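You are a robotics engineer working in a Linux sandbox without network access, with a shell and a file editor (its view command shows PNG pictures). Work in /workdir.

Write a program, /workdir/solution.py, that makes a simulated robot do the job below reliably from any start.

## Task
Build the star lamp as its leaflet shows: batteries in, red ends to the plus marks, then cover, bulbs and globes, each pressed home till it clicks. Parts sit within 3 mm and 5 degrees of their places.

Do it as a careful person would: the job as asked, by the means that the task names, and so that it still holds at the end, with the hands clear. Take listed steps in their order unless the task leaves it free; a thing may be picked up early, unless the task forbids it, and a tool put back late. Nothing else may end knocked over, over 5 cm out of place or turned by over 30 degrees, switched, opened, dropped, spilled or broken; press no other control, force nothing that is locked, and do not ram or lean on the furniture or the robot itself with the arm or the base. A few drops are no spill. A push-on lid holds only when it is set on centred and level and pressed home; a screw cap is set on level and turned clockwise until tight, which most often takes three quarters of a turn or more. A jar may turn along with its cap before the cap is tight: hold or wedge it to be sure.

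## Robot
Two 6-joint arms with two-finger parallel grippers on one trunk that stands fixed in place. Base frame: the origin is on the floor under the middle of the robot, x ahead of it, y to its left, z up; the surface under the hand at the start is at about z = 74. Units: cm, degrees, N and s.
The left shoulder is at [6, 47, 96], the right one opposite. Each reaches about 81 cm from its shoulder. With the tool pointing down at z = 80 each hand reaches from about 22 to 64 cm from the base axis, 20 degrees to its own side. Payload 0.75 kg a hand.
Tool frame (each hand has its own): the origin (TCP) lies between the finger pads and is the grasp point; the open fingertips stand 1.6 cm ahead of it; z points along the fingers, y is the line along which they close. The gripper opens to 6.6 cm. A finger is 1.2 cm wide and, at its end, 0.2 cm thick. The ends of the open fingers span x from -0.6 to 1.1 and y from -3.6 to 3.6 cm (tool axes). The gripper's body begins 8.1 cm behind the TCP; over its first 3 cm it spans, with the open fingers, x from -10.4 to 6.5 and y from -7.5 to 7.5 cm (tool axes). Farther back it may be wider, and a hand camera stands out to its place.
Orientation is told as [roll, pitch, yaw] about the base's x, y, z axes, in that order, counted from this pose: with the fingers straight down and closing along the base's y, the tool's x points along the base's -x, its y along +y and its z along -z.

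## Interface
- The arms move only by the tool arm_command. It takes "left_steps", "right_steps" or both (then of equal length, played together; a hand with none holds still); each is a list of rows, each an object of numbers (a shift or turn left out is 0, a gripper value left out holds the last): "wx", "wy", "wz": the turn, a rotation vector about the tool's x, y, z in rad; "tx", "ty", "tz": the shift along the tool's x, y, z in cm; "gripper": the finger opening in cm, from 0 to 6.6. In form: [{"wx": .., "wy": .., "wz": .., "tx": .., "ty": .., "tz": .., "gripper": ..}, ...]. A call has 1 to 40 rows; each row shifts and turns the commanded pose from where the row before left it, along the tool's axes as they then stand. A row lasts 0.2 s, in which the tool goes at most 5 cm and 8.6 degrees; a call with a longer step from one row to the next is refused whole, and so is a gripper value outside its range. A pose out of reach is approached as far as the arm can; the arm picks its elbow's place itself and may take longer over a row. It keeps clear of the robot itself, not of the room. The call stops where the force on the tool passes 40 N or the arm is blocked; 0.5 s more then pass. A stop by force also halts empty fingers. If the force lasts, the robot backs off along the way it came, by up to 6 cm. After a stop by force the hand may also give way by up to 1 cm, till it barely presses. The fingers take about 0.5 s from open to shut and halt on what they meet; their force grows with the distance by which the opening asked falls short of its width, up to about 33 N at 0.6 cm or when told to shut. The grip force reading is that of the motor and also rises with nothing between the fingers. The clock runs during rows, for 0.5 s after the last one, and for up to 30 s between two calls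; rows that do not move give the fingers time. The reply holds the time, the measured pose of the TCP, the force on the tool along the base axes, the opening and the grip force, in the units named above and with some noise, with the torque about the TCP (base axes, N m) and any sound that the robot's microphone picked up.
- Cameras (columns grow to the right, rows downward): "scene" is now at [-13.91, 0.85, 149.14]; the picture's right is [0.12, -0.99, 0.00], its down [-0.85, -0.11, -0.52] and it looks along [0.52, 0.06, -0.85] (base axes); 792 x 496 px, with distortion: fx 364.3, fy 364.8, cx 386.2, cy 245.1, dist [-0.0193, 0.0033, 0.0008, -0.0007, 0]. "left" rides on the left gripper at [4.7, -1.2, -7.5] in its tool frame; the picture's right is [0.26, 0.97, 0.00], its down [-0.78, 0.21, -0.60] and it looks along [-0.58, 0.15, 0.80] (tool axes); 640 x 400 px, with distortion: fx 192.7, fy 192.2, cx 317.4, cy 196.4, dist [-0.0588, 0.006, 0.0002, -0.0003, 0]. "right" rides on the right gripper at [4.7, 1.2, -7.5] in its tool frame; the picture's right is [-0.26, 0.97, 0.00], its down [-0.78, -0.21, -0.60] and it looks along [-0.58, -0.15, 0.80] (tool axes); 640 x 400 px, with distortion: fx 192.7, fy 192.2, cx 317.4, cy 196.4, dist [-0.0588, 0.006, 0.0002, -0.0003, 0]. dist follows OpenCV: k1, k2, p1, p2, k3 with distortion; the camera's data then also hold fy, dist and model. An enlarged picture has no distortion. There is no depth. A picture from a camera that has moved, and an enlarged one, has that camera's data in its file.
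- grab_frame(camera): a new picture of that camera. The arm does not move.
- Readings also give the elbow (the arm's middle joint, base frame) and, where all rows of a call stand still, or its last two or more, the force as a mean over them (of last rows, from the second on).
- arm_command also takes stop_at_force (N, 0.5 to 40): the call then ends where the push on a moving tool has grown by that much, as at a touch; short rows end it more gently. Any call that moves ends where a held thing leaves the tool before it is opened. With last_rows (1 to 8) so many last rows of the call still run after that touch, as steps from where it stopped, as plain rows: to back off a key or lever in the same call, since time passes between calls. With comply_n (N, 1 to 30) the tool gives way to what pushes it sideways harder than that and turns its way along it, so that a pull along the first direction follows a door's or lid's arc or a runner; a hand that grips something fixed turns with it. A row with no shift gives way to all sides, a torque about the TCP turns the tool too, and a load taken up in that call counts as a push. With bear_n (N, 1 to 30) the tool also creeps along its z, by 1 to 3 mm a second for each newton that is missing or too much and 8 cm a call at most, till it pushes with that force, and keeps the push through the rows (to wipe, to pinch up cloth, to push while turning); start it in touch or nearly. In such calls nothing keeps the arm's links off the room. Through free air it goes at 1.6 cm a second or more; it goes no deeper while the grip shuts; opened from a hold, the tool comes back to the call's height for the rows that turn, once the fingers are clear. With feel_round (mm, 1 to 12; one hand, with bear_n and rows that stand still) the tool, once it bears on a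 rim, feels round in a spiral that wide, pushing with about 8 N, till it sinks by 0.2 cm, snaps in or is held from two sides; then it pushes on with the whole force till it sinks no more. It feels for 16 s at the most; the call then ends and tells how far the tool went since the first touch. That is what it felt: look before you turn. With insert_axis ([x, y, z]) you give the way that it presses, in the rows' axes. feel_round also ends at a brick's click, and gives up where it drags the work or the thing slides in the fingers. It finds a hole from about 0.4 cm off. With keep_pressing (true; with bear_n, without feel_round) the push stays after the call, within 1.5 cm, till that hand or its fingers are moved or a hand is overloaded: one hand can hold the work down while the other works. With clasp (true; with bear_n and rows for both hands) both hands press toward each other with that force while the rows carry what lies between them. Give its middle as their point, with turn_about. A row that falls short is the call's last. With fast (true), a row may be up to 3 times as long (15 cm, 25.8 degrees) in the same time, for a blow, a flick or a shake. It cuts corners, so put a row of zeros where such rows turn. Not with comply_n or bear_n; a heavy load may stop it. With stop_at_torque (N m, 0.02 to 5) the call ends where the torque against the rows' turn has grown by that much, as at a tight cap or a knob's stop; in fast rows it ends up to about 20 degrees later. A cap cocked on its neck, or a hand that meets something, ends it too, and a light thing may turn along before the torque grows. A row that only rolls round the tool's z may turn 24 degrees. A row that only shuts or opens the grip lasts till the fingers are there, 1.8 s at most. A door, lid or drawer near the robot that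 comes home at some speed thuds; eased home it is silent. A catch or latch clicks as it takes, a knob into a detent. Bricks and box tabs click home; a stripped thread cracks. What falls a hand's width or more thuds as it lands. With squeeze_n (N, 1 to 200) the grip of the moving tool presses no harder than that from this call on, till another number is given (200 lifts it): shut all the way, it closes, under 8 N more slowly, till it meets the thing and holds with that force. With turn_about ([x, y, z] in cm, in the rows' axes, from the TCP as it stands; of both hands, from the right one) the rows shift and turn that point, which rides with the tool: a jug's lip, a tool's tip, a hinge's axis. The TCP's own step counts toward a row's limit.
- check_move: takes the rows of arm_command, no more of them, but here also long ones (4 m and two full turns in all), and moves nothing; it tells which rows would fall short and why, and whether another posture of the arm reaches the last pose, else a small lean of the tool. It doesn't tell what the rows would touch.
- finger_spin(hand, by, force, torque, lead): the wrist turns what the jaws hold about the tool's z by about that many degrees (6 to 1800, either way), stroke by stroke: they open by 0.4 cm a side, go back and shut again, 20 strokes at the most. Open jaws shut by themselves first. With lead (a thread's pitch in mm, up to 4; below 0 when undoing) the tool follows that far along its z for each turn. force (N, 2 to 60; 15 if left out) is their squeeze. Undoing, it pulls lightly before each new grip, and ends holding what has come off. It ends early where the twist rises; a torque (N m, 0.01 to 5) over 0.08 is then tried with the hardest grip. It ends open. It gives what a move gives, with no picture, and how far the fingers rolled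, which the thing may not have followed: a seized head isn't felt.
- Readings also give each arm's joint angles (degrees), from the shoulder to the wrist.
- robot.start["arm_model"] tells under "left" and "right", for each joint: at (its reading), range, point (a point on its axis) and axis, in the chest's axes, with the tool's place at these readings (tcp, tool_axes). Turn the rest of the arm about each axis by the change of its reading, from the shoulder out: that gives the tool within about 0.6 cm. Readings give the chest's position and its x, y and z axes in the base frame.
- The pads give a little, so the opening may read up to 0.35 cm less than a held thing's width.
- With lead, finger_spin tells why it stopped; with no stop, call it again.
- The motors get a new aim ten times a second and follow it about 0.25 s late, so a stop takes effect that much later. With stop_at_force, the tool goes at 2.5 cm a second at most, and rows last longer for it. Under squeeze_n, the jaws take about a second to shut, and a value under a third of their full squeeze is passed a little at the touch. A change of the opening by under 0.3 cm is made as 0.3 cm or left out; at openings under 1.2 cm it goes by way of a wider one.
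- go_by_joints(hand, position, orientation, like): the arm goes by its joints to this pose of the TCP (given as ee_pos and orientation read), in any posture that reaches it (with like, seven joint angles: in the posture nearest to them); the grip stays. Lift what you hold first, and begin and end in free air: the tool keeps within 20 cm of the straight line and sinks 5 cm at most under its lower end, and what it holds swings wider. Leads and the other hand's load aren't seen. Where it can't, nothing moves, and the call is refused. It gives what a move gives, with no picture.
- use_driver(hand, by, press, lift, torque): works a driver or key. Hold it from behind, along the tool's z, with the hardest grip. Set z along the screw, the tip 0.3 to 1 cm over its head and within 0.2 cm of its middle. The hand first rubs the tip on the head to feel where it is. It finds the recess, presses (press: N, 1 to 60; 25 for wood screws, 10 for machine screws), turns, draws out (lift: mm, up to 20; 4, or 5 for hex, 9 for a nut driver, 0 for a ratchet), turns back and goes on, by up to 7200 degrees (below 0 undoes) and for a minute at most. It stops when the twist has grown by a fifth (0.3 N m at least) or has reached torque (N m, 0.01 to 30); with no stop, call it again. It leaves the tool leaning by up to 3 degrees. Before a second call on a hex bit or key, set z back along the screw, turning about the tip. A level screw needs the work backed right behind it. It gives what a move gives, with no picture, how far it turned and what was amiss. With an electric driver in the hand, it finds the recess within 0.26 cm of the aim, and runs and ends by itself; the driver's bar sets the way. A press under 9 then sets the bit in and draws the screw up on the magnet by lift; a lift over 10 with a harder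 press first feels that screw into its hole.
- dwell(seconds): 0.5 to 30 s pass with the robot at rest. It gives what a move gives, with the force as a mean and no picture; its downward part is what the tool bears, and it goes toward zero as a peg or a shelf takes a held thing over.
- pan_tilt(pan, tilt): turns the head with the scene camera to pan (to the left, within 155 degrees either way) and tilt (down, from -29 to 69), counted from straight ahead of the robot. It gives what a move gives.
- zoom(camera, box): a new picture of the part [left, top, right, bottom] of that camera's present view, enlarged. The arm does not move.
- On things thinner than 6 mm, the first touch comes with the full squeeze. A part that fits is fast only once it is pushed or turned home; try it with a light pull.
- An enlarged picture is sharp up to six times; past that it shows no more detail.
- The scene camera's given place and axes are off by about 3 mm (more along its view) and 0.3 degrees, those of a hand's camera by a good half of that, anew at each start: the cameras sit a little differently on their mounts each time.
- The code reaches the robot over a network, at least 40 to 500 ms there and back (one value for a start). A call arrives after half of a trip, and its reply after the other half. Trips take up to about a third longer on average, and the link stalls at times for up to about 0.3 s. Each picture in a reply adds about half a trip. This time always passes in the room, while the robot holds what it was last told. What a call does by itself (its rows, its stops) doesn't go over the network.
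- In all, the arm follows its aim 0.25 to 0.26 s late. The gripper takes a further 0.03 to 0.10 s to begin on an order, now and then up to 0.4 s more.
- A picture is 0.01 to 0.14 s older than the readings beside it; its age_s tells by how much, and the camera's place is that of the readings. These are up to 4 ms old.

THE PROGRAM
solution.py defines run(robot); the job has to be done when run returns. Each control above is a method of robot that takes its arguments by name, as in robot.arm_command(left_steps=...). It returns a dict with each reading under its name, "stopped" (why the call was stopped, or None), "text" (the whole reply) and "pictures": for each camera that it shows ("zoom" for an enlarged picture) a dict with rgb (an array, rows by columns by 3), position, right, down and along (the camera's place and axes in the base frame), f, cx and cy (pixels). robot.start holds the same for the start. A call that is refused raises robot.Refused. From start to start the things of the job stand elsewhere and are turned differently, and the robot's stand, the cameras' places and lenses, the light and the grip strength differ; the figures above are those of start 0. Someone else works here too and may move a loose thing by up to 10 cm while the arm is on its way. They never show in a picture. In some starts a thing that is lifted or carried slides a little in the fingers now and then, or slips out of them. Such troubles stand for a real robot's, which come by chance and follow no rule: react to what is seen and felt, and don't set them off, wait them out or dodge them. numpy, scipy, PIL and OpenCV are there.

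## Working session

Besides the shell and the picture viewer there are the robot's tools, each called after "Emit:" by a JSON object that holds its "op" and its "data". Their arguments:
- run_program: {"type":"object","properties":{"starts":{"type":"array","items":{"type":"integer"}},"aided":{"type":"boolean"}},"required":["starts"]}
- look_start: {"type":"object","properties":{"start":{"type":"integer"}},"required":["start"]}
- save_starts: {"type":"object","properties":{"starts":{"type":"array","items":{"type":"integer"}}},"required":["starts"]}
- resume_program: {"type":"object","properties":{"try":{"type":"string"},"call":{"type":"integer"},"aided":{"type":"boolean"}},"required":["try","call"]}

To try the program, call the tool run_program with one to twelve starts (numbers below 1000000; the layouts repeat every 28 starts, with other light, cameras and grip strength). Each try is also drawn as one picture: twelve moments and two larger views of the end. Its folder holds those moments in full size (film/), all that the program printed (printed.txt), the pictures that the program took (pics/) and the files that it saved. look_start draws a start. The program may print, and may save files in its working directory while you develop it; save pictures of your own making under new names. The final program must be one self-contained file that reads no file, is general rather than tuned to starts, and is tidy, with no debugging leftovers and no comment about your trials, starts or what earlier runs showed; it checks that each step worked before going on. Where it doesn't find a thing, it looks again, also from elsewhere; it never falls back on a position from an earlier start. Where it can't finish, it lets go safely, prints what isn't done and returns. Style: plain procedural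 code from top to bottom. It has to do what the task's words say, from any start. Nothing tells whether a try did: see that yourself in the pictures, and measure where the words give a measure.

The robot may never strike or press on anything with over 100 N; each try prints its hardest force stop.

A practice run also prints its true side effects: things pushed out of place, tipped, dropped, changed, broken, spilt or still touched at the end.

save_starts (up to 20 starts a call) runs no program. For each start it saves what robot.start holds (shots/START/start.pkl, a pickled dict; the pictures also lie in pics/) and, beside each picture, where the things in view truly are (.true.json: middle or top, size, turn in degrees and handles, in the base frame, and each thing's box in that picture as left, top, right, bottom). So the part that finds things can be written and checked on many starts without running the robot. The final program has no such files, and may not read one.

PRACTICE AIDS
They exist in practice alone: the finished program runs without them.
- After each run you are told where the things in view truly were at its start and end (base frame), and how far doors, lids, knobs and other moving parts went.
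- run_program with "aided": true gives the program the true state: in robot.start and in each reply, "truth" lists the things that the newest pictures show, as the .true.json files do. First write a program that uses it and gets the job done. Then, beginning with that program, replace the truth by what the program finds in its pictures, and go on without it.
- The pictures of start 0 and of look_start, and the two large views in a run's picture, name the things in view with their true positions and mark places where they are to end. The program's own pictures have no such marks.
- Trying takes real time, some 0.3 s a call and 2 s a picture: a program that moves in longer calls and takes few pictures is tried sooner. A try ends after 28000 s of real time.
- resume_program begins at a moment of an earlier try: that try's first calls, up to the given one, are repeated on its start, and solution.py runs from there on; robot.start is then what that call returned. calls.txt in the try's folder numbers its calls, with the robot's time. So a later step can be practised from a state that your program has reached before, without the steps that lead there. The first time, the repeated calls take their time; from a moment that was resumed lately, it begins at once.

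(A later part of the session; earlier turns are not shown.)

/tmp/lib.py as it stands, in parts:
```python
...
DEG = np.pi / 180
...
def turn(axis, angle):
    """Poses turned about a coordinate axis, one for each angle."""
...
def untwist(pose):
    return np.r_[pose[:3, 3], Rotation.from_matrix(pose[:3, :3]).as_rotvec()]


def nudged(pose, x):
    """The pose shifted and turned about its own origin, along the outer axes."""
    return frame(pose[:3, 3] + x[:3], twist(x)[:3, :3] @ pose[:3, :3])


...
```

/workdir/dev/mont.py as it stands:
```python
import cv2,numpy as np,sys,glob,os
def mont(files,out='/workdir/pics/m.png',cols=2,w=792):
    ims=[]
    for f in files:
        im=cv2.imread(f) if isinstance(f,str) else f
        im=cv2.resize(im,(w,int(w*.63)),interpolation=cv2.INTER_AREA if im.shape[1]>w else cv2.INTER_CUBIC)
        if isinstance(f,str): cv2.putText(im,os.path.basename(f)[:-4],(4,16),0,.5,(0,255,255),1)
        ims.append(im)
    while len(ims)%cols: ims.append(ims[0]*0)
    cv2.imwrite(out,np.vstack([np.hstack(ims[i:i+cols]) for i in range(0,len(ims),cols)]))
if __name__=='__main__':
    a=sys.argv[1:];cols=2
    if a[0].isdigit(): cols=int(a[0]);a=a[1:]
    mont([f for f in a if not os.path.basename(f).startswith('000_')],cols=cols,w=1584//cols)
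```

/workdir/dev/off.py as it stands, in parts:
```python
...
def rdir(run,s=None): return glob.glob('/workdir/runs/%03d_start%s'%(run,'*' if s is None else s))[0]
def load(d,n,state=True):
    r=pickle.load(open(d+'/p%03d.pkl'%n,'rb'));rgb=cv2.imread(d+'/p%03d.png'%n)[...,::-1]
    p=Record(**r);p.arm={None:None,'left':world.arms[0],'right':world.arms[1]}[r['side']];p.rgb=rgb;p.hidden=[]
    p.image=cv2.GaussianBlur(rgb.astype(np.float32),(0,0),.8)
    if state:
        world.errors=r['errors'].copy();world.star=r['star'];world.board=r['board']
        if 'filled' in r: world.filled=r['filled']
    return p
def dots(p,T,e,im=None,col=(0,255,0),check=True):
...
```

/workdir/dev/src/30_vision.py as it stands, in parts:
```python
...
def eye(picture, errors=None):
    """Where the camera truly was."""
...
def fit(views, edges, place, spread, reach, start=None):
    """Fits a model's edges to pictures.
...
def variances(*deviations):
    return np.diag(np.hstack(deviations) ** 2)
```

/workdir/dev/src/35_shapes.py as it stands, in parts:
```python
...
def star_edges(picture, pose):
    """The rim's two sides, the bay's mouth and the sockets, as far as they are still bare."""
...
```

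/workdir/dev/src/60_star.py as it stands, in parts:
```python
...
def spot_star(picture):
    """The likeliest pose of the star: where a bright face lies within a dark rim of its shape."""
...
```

```bash
cd /workdir; for d in runs/021_*; do echo $d; grep -E "FAIL|!!|scene|left \[|right \[" $d/log.txt | cut -c1-150; grep star $d/log.txt | tail -1; done; python3 dev/mont.py 3 runs/021_*/p005.png runs/021_*/p004.png
```

```text
runs/021_start10
   43 left [-0.62  0.04  0.32  2.66  1.92  3.48 -0.03 -0.13 -0.31 -0.05 -0.15  0.04]
   84 right [ 0.45  0.01  0.06  0.66  1.79  3.61  0.34  0.05 -0.18 -0.06 -0.18 -0.01]
   84 scene [-0.66 -0.15 -0.41 -0.46  0.44 -0.03]
   84 star p16 ok 111 0.82 [-0.08  0.03 -0.  ] [-0.09  0.03  0.07] -> [53.77  0.21 77.37  0.   -0.01  0.22] cpu 0.0
runs/021_start12
   36 left [ 0.14  0.21 -0.   -1.06  1.78  0.19  0.1   0.05  0.17 -0.06  0.03  0.01]
   73 right [ 1.5   0.48 -0.2  -1.38 -1.49  1.3  -0.02  0.18  0.08 -0.24 -0.22 -0.04]
   73 scene [-0.   -0.18 -0.26 -0.15  0.    0.74]
   73 star p16 ok 104 0.86 [-0.06  0.32 -0.03] [0.27 0.01 0.38] -> [54.59  0.58 77.33 -0.   -0.    0.6 ] cpu 0.0
runs/021_start15
runs/021_start19
   38 left [-1.85 -0.16  0.54  4.14 -1.6  -2.99  0.01 -0.1  -0.04 -0.02 -0.09  0.05]
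   74 right [ 0.76  0.41  0.42 -2.71  0.57 -4.69  0.06 -0.05 -0.18 -0.01 -0.24 -0.04]
   74 scene [-0.05  0.12 -0.75 -0.14  0.2  -0.28]
   74 star p18 ok 140 0.86 [0.05 0.59 0.41] [ 0.77 -0.35  0.38] -> [54.46  9.58 77.48  0.    0.02 -0.37] cpu 0.0
runs/021_start6
   35 left [-1.96  0.46  0.16  5.79  0.3  -0.32  0.07 -0.08 -0.12  0.01 -0.14  0.02]
   71 right [ 1.16  0.66 -0.58 -1.55  2.2   5.22  0.02 -0.11  0.03 -0.08 -0.26 -0.01]
   71 scene [-0.68 -0.03 -0.37 -0.17  0.13  0.22]
   71 star p16 ok 109 0.84 [-0.1   0.14 -0.04] [0.02 0.08 0.31] -> [53.82  0.13 77.35 -0.01  0.01 -0.02] cpu 0.0
runs/021_start9
   38 left [-0.03 -0.19  0.35 -1.33 -3.09 -2.26 -0.03 -0.21 -0.24 -0.07 -0.05 -0.02]
   75 right [-0.79 -0.1   0.65  1.32 -0.45  0.36 -0.04 -0.01  0.13 -0.14 -0.1  -0.05]
   75 scene [ 0.18 -0.1  -0.5   0.24  0.02 -0.62]
   75 star p16 ok 93 0.78 [0.26 0.23 0.23] [ 0.29 -0.52  0.1 ] -> [54.88 -5.45 77.28  0.   -0.01 -0.45] cpu 0.2
```

View /workdir/pics/m.png

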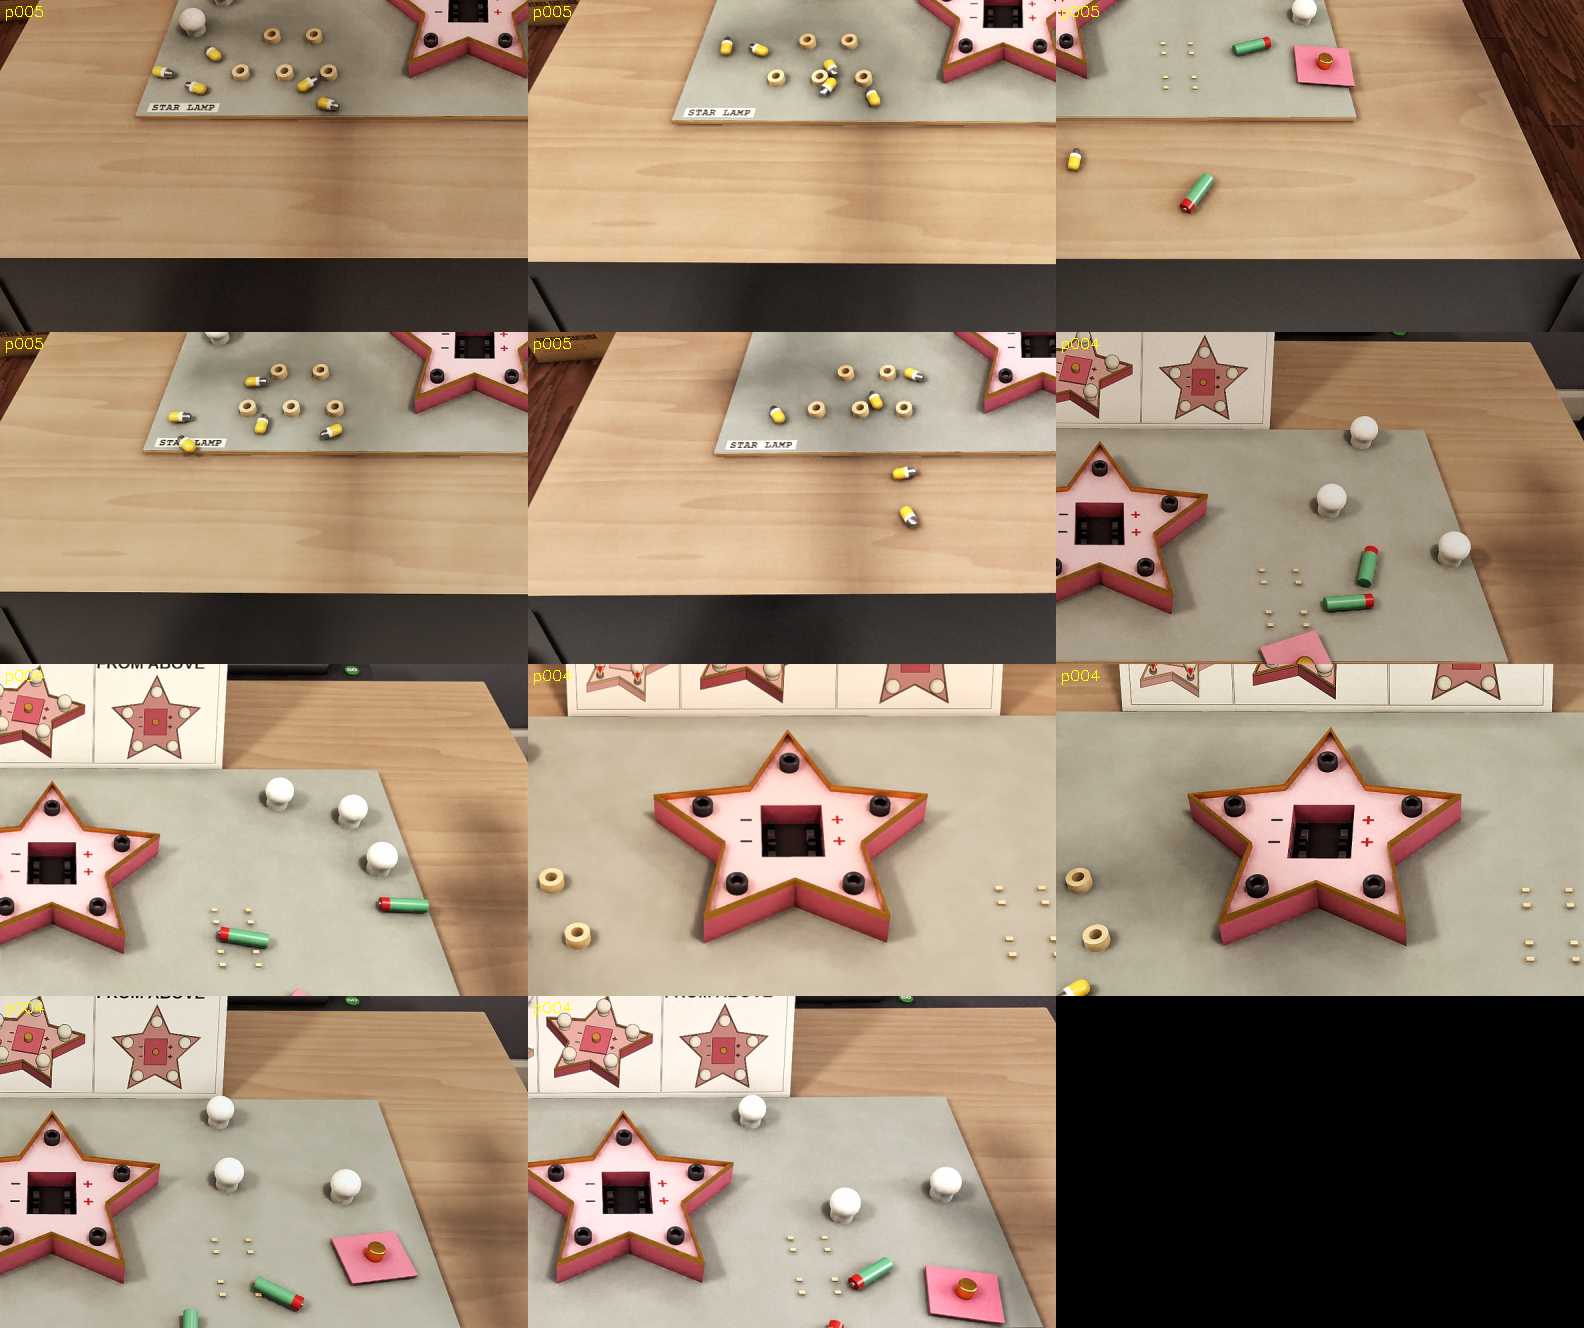

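```bash
cd /workdir; cat > /tmp/a.py <<'E'
exec(open('/workdir/dev/off.py').read())
ims=[]
for s in(15,19):
  d=rdir(21,s)
  for n in(1,3):
    w=load(d,n);p=load(d,n+1);S=spot_star(w);print(untwist(S))
    R=[fit([(p, eye(p))], star_edges, lambda x: nudged(pose, np.r_[x[:3], 0, 0, x[3]]),variances(1, 1, 0.1, 0.1), 16) for pose in S@turn(2,np.arange(5)*72*DEG)]
    print([(r.count,round(r.share,2)) for r in R],R[0].x)
    T=inv(eye(p))@R[0].pose;ims.append(dots(p,T,star_edges(p,T)))
mont(ims[:2],cols=2)
E
python3 /tmp/a.py
```

```text
[61.4 -4.6 77.6  0.   0.   0. ]
[(np.int64(192), np.float64(0.47)), (np.int64(163), np.float64(0.4)), (np.int64(166), np.float64(0.41)), (np.int64(170), np.float64(0.42)), (np.int64(171), np.float64(0.42))] [ 0.11 -0.04  0.05  0.  ]
[61.4 -4.6 77.6  0.   0.   0. ]
[(np.int64(193), np.float64(0.47)), (np.int64(162), np.float64(0.4)), (np.int64(171), np.float64(0.42)), (np.int64(173), np.float64(0.42)), (np.int64(170), np.float64(0.42))] [ 0.11 -0.05  0.05  0.  ]
[55.6 10.2 77.6  0.   0.   0. ]
[(np.int64(201), np.float64(0.49)), (np.int64(195), np.float64(0.47)), (np.int64(190), np.float64(0.46)), (np.int64(178), np.float64(0.43)), (np.int64(184), np.float64(0.44))] [-0.03 -0.08  0.06 -0.  ]
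[55.6 10.2 77.6  0.   0.   0. ]
[(np.int64(220), np.float64(0.53)), (np.int64(194), np.float64(0.47)), (np.int64(186), np.float64(0.45)), (np.int64(196), np.float64(0.47)), (np.int64(193), np.float64(0.47))] [-0.03 -0.08  0.07 -0.  ]
```

View /workdir/pics/m.png

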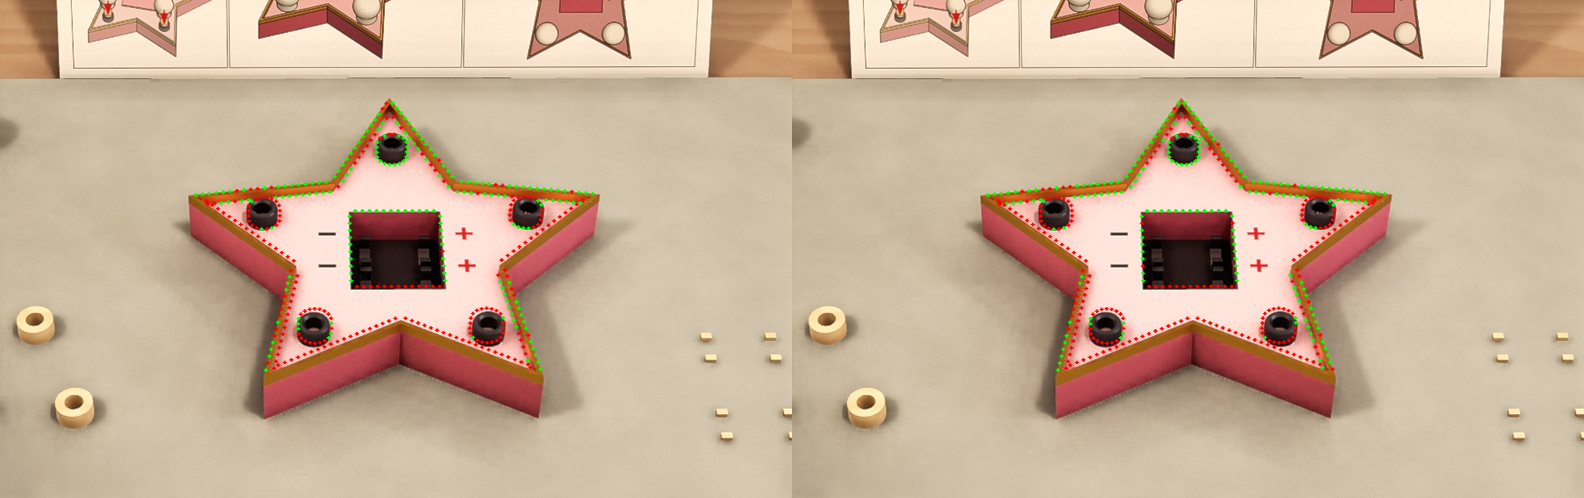

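```bash
cd /workdir; ls; ls dev dev/src; wc -l dev/src/*.py; cat dev/src/10_geometry.py dev/src/20_arm.py
```

```text
dev
pics
runs
shots
solution.py
start0
tr.py
dev:
base.py
calib_data.py
hooks.py
kin.py
mont.py
off.py
plot.py
src
sub.py
vis.py

dev/src:
10_geometry.py
20_arm.py
30_vision.py
35_shapes.py
50_terrain.py
60_star.py
   84 dev/src/10_geometry.py
  144 dev/src/20_arm.py
  160 dev/src/30_vision.py
   55 dev/src/35_shapes.py
   98 dev/src/50_terrain.py
  143 dev/src/60_star.py
  684 total
"""Builds the star lamp: batteries, cover, bulbs and globes, each pressed home.

Lengths are in cm, forces in N, angles in radians; poses are 4x4 matrices in the base frame.
"""
from types import SimpleNamespace as Record

import cv2
import numpy as np
from numpy.linalg import inv, norm
from scipy.spatial.transform import Rotation

DEG = np.pi / 180
UP = np.array([0.0, 0.0, 1.0])
world = Record()


class Setback(Exception):
    """A step did not work out and has to be tried afresh."""


# ---------------------------------------------------------------- geometry

def unit(v):
    return v / np.maximum(norm(v, axis=-1, keepdims=True), 1e-9)


def frame(position=(0, 0, 0), axes=np.eye(3)):
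    pose = np.eye(4)
    pose[:3, :3], pose[:3, 3] = axes, position
    return pose


def turn(axis, angle):
    """Poses turned about a coordinate axis, one for each angle."""
    pose = np.tile(np.eye(4), np.shape(angle) + (1, 1))
    i, j = (axis + 1) % 3, (axis + 2) % 3
    pose[..., i, i] = pose[..., j, j] = np.cos(angle)
    pose[..., j, i], pose[..., i, j] = np.sin(angle), -np.sin(angle)
    return pose


def twist(x):
    return frame(x[:3], cv2.Rodrigues(np.array(x[3:6], float))[0])


def untwist(pose):
    return np.r_[pose[:3, 3], Rotation.from_matrix(pose[:3, :3]).as_rotvec()]


def nudged(pose, x):
    """The pose shifted and turned about its own origin, along the outer axes."""
    return frame(pose[:3, 3] + x[:3], twist(x)[:3, :3] @ pose[:3, :3])


def difference(pose, other):
    """The nudge that takes other to pose."""
    return untwist(frame(pose[:3, 3] - other[:3, 3], pose[:3, :3] @ other[:3, :3].T))


def raised(pose, height):
    return frame(UP * height) @ pose


def apply(pose, points):
    return np.asarray(points) @ np.swapaxes(pose[..., :3, :3], -1, -2) + (
        pose[:3, 3] if pose.ndim == 2 else pose[..., None, :3, 3])


def slope(function, x, step=1e-5):
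    """The Jacobian of a function at x."""
    value = function(x)
    return np.stack([(function(x + h) - value) / step for h in np.eye(len(x)) * step], -1)


def lathe(profile, count=32):
    """Points on a body of revolution about z, given as (radius, height) pairs."""
    angles = np.arange(count) * 2 * np.pi / count
    return np.array([[r * np.cos(a), r * np.sin(a), z] for r, z in profile for a in angles])


def rectangle(half_x, half_y, z=0.0):
    return np.array([[half_x, half_y, z], [-half_x, half_y, z], [-half_x, -half_y, z], [half_x, -half_y, z]])


# ---------------------------------------------------------------- arms

LINKS = [(2, (0, 0, 0)), (1, (5.955, 0, 30)), (1, (0, 0, 30)), (2, (0, 0, 0)), (1, (0, 0, 0)), (2, (0, 0, 19.97))]
LOWEST = np.array([-165, -60, 24, -160, 10, -165]) * DEG
HIGHEST = np.array([165, 66, 160, 160, 118, 165]) * DEG
STIFFNESS = np.array([4300, 26500, 22700, 1050, 3700, 1040])      # N cm per radian
REVERSAL = np.array([0.06, 0.15, 0.1, 0.2, 0.2, 0.3]) * DEG       # a step this big takes up a joint's friction
OPEN = 6.6


def joint_frames(arm, q):
    """The frames of the six joints, then that of the tool."""
    pose, frames = frame(arm.shoulder), []
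    for (axis, link), angle in zip(LINKS, np.moveaxis(q, -1, 0)):
        frames.append(pose @ turn(axis, angle))
        pose = frames[-1] @ frame(link)
    return frames + [pose]


def forward(arm, q):
    return joint_frames(arm, q)[-1]


def inverse(arm, pose):
    """Joint angles for tool poses; NaN where they are out of reach."""
    upper, bend = np.hypot(5.955, 30), np.arctan2(5.955, 30)
    wrist = pose[..., :3, 3] - pose[..., :3, 2] * LINKS[5][1][2] - arm.shoulder
    radius, span = norm(wrist[..., :2], axis=-1), norm(wrist, axis=-1)
    with np.errstate(invalid="ignore"):
        lift = np.arccos((upper ** 2 + span ** 2 - 900) / (2 * upper * span))
        fold = np.arccos((upper ** 2 + 900 - span ** 2) / (60 * upper))
    waist = np.arctan2(wrist[..., 1], wrist[..., 0])
    shoulder, elbow = np.arctan2(radius, wrist[..., 2]) - lift - bend, np.pi - fold + bend
    m = turn(1, -shoulder - elbow) @ turn(2, -waist) @ pose
    return np.stack([waist, shoulder, elbow, np.arctan2(m[..., 1, 2], m[..., 0, 2]),
                     np.arccos(np.clip(m[..., 2, 2], -1, 1)), np.arctan2(m[..., 2, 1], -m[..., 2, 0])], -1)


def joint_errors(arm):
    return world.errors[arm.slot][:6]


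def tool(arm):
    """Where the tool truly is."""
    return forward(arm, arm.q + joint_errors(arm))


def joints_for(arm, pose):
    return inverse(arm, pose) - joint_errors(arm)


def take_readings(reply):
    for arm in world.arms:
        axes = Rotation.from_euler("xyz", reply[arm.side + "_orientation"], degrees=True).as_matrix()
        arm.read = frame(reply[arm.side + "_ee_pos"], axes @ np.diag([-1, 1, -1]))
        arm.q = inverse(arm, arm.read)
        arm.width = reply[arm.side + "_width"]
        arm.force = reply[arm.side + "_force"]
    world.clicks += "click" in reply["text"].lower()
    return reply


def friction(arm, q):
    """How far each joint's aim leads it: the middle and the half width of its dead band."""
    reach = norm(forward(arm, q)[:2, 3] - arm.shoulder[:2])
    middle = np.array([0, 0.65 - 0.021 * reach, 0, 0, 0, 0]) * DEG
    return middle + arm.bias, np.array([0.14, 0.75 + 0.008 * reach, 0.3, 0.2, 0.25, 0.2]) * DEG


def send(arm, aims, grip=None):
    """Plays a list of joint aims, a row each, or several where the step is too long for one."""
    rows, last = [], forward(arm, arm.aim)
    for pose in forward(arm, np.array(aims)):
        whole = difference(pose, last)
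        count = int(max(norm(whole[:3]) / 4.8, norm(whole[3:]) / 0.145)) + 1
        for _ in range(count):
            step = last[:3, :3].T @ whole.reshape(2, 3).T / count
            rows.append(dict(zip(("tx", "ty", "tz", "wx", "wy", "wz"), step.T.ravel().round(6).tolist())))
            last = nudged(last, whole / count)
    if grip is not None:
        rows[0]["gripper"] = float(grip)
    for first in range(0, len(rows), 40):
        reply = take_readings(world.robot.arm_command(**{arm.side + "_steps": rows[first:first + 40]}))
        if reply["stopped"]:
            arm.aim = arm.q
            raise Setback(f"the {arm.side} arm was stopped: {reply['stopped']}")
    arm.aim = aims[-1]


def follow(arm, path, grip=None, free=True):
    """Moves along joint angles, leading each joint by its friction, which is learnt in free air."""
    start = last = arm.q
    middle, band = friction(arm, start)
    way, aims = np.clip((arm.aim - start - middle) / band, -1, 1), []
    for q in path:
        way = np.clip(way + (q - last) / REVERSAL, -1, 1)
        middle, band = friction(arm, q)
        aims.append(q + middle + way * band)
        last = q
    send(arm, aims, grip)
    if free:
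        miss = arm.aim - arm.q - middle
        sliding = (np.abs(way) == 1) & (np.abs(arm.q - start) > REVERSAL)
        arm.bias += 0.7 * (miss - np.where(sliding, way * band, np.clip(miss, -band, band)))


def eased(count):
    """Shares of a way that begin and end slowly."""
    share = np.arange(1, count + 1) / count
    return share - 0.11 * np.sin(2 * np.pi * share)


def sweep(arm, first, last, pace=1.0):
    """Rows from one set of joint angles to another."""
    poses = forward(arm, np.linspace(first, last, 9))
    steps = np.array([difference(b, a) for a, b in zip(poses, poses[1:])])
    rows = max(norm(steps[:, :3], axis=1).sum() / 3.2, norm(steps[:, 3:], axis=1).sum() / 0.11) / pace
    return [first + (last - first) * share for share in eased(int(rows) + 2)]


def line(arm, pose, speed):
    """Rows along the straight line to a pose, at about that many cm a second."""
    start = tool(arm)
    whole = difference(pose, start)
    count = int(max(norm(whole[:3]), 10 * norm(whole[3:])) / speed / 0.2) + 1
    path = joints_for(arm, np.array([nudged(start, whole * share) for share in eased(count)]))
    if not (np.abs(np.diff(np.vstack([arm.q, path]), axis=0)) < 0.6).all():
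        raise Setback("a straight move is out of reach")
    return list(path)


def move(arm, pose, speed=6.0, grip=None, free=True):
    follow(arm, line(arm, pose, speed), grip, free)


def settle(arm, pose, within=0.06, tries=4):
    """Corrects the tool's place until it is that near, seen from above."""
    for _ in range(tries):
        miss = difference(pose, tool(arm))
        if norm(miss[:2]) < within and abs(miss[2]) < 3 * within and norm(miss[3:]) < 0.8 * DEG:
            return
        move(arm, raised(pose, -miss[2]) if 0 < miss[2] < 3 * within else pose)
```

```bash
cd /workdir; cat dev/src/30_vision.py dev/src/35_shapes.py
```

```text
# ---------------------------------------------------------------- pictures and edge fitting

RED, GREEN, BLUE = np.eye(3)
GREY = np.ones(3) / 3
SCENE, STAR = slice(24, 30), slice(30, 36)      # where their errors stand, behind those of the arms


def camera_pose(data):
    axes = np.array([data["right"], data["down"], data["along"]]).T
    return frame(data["position"], Rotation.from_matrix(axes).as_matrix())


def look(arm=None, at=None, span=None):
    """A picture from an arm's camera or the scene camera: whole, or so many cm wide about a point."""
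    lens = world.lenses[arm.side if arm else "scene"]
    size = np.array(lens.size, float)
    middle, half = size / 2, size / 2
    if at is not None:
        local = apply(inv(tool(arm) @ arm.mount if arm else lens.pose), at)
        half = half * np.clip(lens.f * span / max(local[2], 1) / size[0], 1 / 6, 1)
        middle = np.clip(pixels(lens, local), half, size - half)
    box = np.r_[middle - half, middle + half].tolist()
    data = world.robot.zoom(camera=arm.side if arm else "scene", box=box)["pictures"]["zoom"]
    lens.pose = camera_pose(data)
    return Record(arm=arm, f=data["f"], cx=data["cx"], cy=data["cy"], size=data["rgb"].shape[1::-1],
                  image=cv2.GaussianBlur(data["rgb"].astype(np.float32), (0, 0), 0.8), hidden=[],
                  pose=arm.mount if arm else lens.pose, q=arm and arm.q, width=arm and arm.width)


def eye(picture, errors=None):
    """Where the camera truly was."""
    errors = world.errors if errors is None else errors
    if not picture.arm:
        return nudged(picture.pose, errors[SCENE])
    own = errors[picture.arm.slot]
    return forward(picture.arm, picture.q + own[:6]) @ nudged(picture.pose, own[6:])


def eye_in_hand(picture):
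    return nudged(picture.pose, world.errors[picture.arm.slot][6:])


def pixels(picture, points):
    return points[..., :2] / np.maximum(points[..., 2:], 0.5) * picture.f + [picture.cx, picture.cy]


def in_view(picture, uv, border=4):
    return ((uv > border) & (uv < np.array(picture.size) - 1 - border)).all(-1)


def colours_at(picture, uv):
    u, v = np.moveaxis(np.atleast_3d(uv.T).T if uv.ndim == 2 else uv, -1, 0).astype(np.float32)
    found = cv2.remap(picture.image, u, v, cv2.INTER_LINEAR, borderMode=cv2.BORDER_REPLICATE)
    return found.reshape(uv.shape[:-1] + (3,))


def on_level(picture, uv, height):
    """The points at that height which these pixels show."""
    pose = eye(picture)
    ray = np.c_[(np.atleast_2d(uv) - [picture.cx, picture.cy]) / picture.f, np.ones(len(np.atleast_2d(uv)))]
    ray = ray @ pose[:3, :3].T
    return pose[:3, 3] + ray * (np.reshape(height, (-1, 1)) - pose[2, 3]) / np.minimum(ray[:, 2:], -1e-3)


def covered(picture, uv, solid, margin):
    """Which pixels lie on a convex solid, given by points in the camera's frame."""
    hull = cv2.convexHull(pixels(picture, solid).astype(np.float32))[:, 0]
    normals = unit(np.roll(hull, -1, 0) - hull)[:, ::-1] * [1, -1]
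    return (uv @ normals.T - (hull * normals).sum(1)).max(1) < margin


def outline(picture, pose, solid, colour):
    """Edge points round a convex solid: places, outward normals, and the colour that rises outward."""
    uv = pixels(picture, apply(pose, solid))
    hull = cv2.convexHull(uv.astype(np.float32), returnPoints=False)[:, 0]
    hull = np.r_[hull, hull[0]]
    sides = np.diff(uv[hull], axis=0)
    along = np.r_[0, np.cumsum(norm(sides, axis=1))]
    count = int(np.clip(along[-1] / 5, 14, 80))
    at = (np.arange(count) + 0.5) / count * along[-1]
    points = np.stack([np.interp(at, along, solid[hull, axis]) for axis in range(3)], 1)
    normals = unit(sides[np.searchsorted(along, at) - 1])[:, ::-1] * [1, -1]
    return points, normals, np.tile(colour, (count, 1))


def segment(picture, pose, first, last, side, colour):
    """Edge points along a straight edge, across which the colour rises toward that side."""
    ends = apply(pose, [first, last])
    count = int(np.clip(norm(np.subtract(*pixels(picture, ends))) / 7, 2, 24))
    plane = np.cross(*ends)
    normal = unit(plane[:2]) * np.sign(plane @ pose[:3, :3] @ side)
    points = first + np.outer((np.arange(count) + 0.8) / (count + 0.6), last - first)
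    return points, np.tile(normal, (count, 1)), np.tile(colour, (count, 1))


def joined(edges):
    return [np.concatenate(column) for column in zip(*edges)]


def only(edges, wanted):
    return [column[wanted] for column in edges]


def find_edges(picture, uv, normals, colours, reach):
    """How far along each normal the colour rises most, and whether that is an edge at all."""
    steps = np.arange(-reach - 2, reach + 2.01, 0.5)
    values = np.einsum("ijk,ik->ij", colours_at(picture, uv[:, None] + steps[:, None] * normals[:, None]), colours)
    rise, steps = values[:, 6:] - values[:, :-6], steps[3:-3]
    best = np.clip(np.argmax(rise * (1 - 0.4 * (steps / reach) ** 2), 1), 1, len(steps) - 2)
    before, peak, after = (rise[np.arange(len(best)), best + shift] for shift in (-1, 0, 1))
    found = (peak > 12) & (peak >= before) & (peak >= after)
    return steps[best] + 0.25 * (after - before) / np.maximum(2 * peak - before - after, 1e-3) * found, found


def fit(views, edges, place, spread, reach, start=None):
    """Fits a model's edges to pictures.

    views are (picture, camera pose) pairs; place(x) gives the model's pose, with x = 0 expected
    within the covariance spread; reach is how many pixels off the edges may be at first.
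    """
    x = np.zeros(len(spread)) if start is None else np.array(start, float)
    prior = inv(spread)
    reaches = [reach * 0.7 ** step for step in range(9) if reach * 0.7 ** step > 3.5] + [3, 3]
    for reach in np.round(reaches):
        matches, expected = [], 0
        for picture, camera in views:
            inward = inv(camera)
            pose = inward @ place(x)
            model = edges(picture, pose)
            local = apply(pose, model[0])
            uv = pixels(picture, local)
            shown = in_view(picture, uv) & (local[:, 2] > 1)
            for solid in picture.hidden:
                shown &= ~covered(picture, uv, solid, 2 + picture.f / 150)
            if shown.any():
                points, normals, colours, uv = only(list(model) + [uv], shown)
                offsets, found = find_edges(picture, uv, normals, colours, reach)
                matches.append([picture, inward] + only([points, normals, uv + normals * offsets[:, None]], found))
                expected += shown.sum()

        def misses(x):
            pose = place(x)
            return np.concatenate([[]] + [((pixels(picture, apply(inward @ pose, points)) - seen) * normals).sum(1)
                                          for picture, inward, points, normals, seen in matches])

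        miss, gradient, step = misses(x), slope(misses, x), np.zeros(len(x))
        for share in (0.6, 0.36, 0.24, 0.18, 0.15):
            scale = max(reach * share, 1.0)
            weights = 1 / (1 + ((miss + gradient @ step) / scale) ** 2) ** 2 / max(scale, 2) ** 2
            certainty = gradient.T @ (gradient * weights[:, None]) + prior
            step = np.linalg.solve(certainty, -gradient.T @ (weights * miss) - prior @ x)
        x = x + step
    good = np.sum(np.abs(miss + gradient @ step) < 1.5)
    return Record(x=x, pose=place(x), spread=inv(certainty), count=good, share=good / max(expected, 10))


def variances(*deviations):
    return np.diag(np.hstack(deviations) ** 2)


# ---------------------------------------------------------------- shapes

# The star's frame lies in the middle of its top face, x toward a tip.
STAR_HEIGHT, RIM_HEIGHT, SOCKET_HEIGHT = 2.7, 0.53, 0.99
SPOKES = turn(2, np.arange(10) * 36 * DEG)[:, :3, 0]
CORNERS = SPOKES * np.tile([12.5, 6.214], 5)[:, None]
FLANKS = unit(np.cross(np.roll(CORNERS, -1, 0) - CORNERS, UP))
FACE = CORNERS * (1 - 0.323 / (FLANKS[0] @ CORNERS[0]))
SOCKETS = SPOKES[::2] * 7.95
SOCKET = lathe([(0.9, 0), (0.9, 0.825), (0.735, SOCKET_HEIGHT)])
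BAY = rectangle(3.065, 2.618)
BOARD, BOARD_HEIGHT = rectangle(17, 40), 0.9


def finger_section(z, width):
    """The corners of the finger on the tool's +y side, at that place along it."""
    back = 1.6 - z
    inner, outer = width / 2 + min(0.107 * back, 0.4), width / 2 + 0.18 + 0.478 * back
    return [[x, y, z] for x in (-0.135 - 0.375 * back, 0.865 + 0.183 * back) for y in (inner, outer)]


def fingers(width, base=-6.0):
    finger = np.array(finger_section(1.6, width) + finger_section(base, width))
    return [finger, finger * [1, -1, 1]]


def hide_fingers(picture):
    picture.hidden += [apply(inv(eye_in_hand(picture)), finger) for finger in fingers(picture.width)]
    return picture


def finger_edges(picture, pose):
    edges = joined([outline(picture, pose, finger, GREY) for finger in fingers(picture.width, -0.4)])
    return only(edges, edges[0][:, 2] > -0.2)


def star_edges(picture, pose):
    """The rim's two sides, the bay's mouth and the sockets, as far as they are still bare."""
    viewer, edges = inv(pose)[:3, 3], []
    for i, flank in enumerate(FLANKS):
        ends = [i, (i + 1) % 10]
        inner = FACE[ends] + UP * RIM_HEIGHT * ((viewer - FACE[i]) @ flank > 0)
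        edges.append(segment(picture, pose, *inner, -flank, BLUE))
        if (viewer - CORNERS[i]) @ flank < 0:
            edges.append(segment(picture, pose, *(CORNERS[ends] + UP * RIM_HEIGHT), flank, BLUE))
    if not world.filled["cover"]:
        edges += [segment(picture, pose, BAY[i], BAY[i - 1], BAY[i] + BAY[i - 1], GREEN) for i in range(4)]
    edges = joined(edges)
    for socket in SOCKETS:
        uv = pixels(picture, apply(pose, edges[0]))
        edges = only(edges, ~covered(picture, uv, apply(pose, SOCKET + socket), 3))
    return joined([edges] + [outline(picture, pose, SOCKET + socket, GREEN)
                             for i, socket in enumerate(SOCKETS) if i not in world.filled["globe"]])
```

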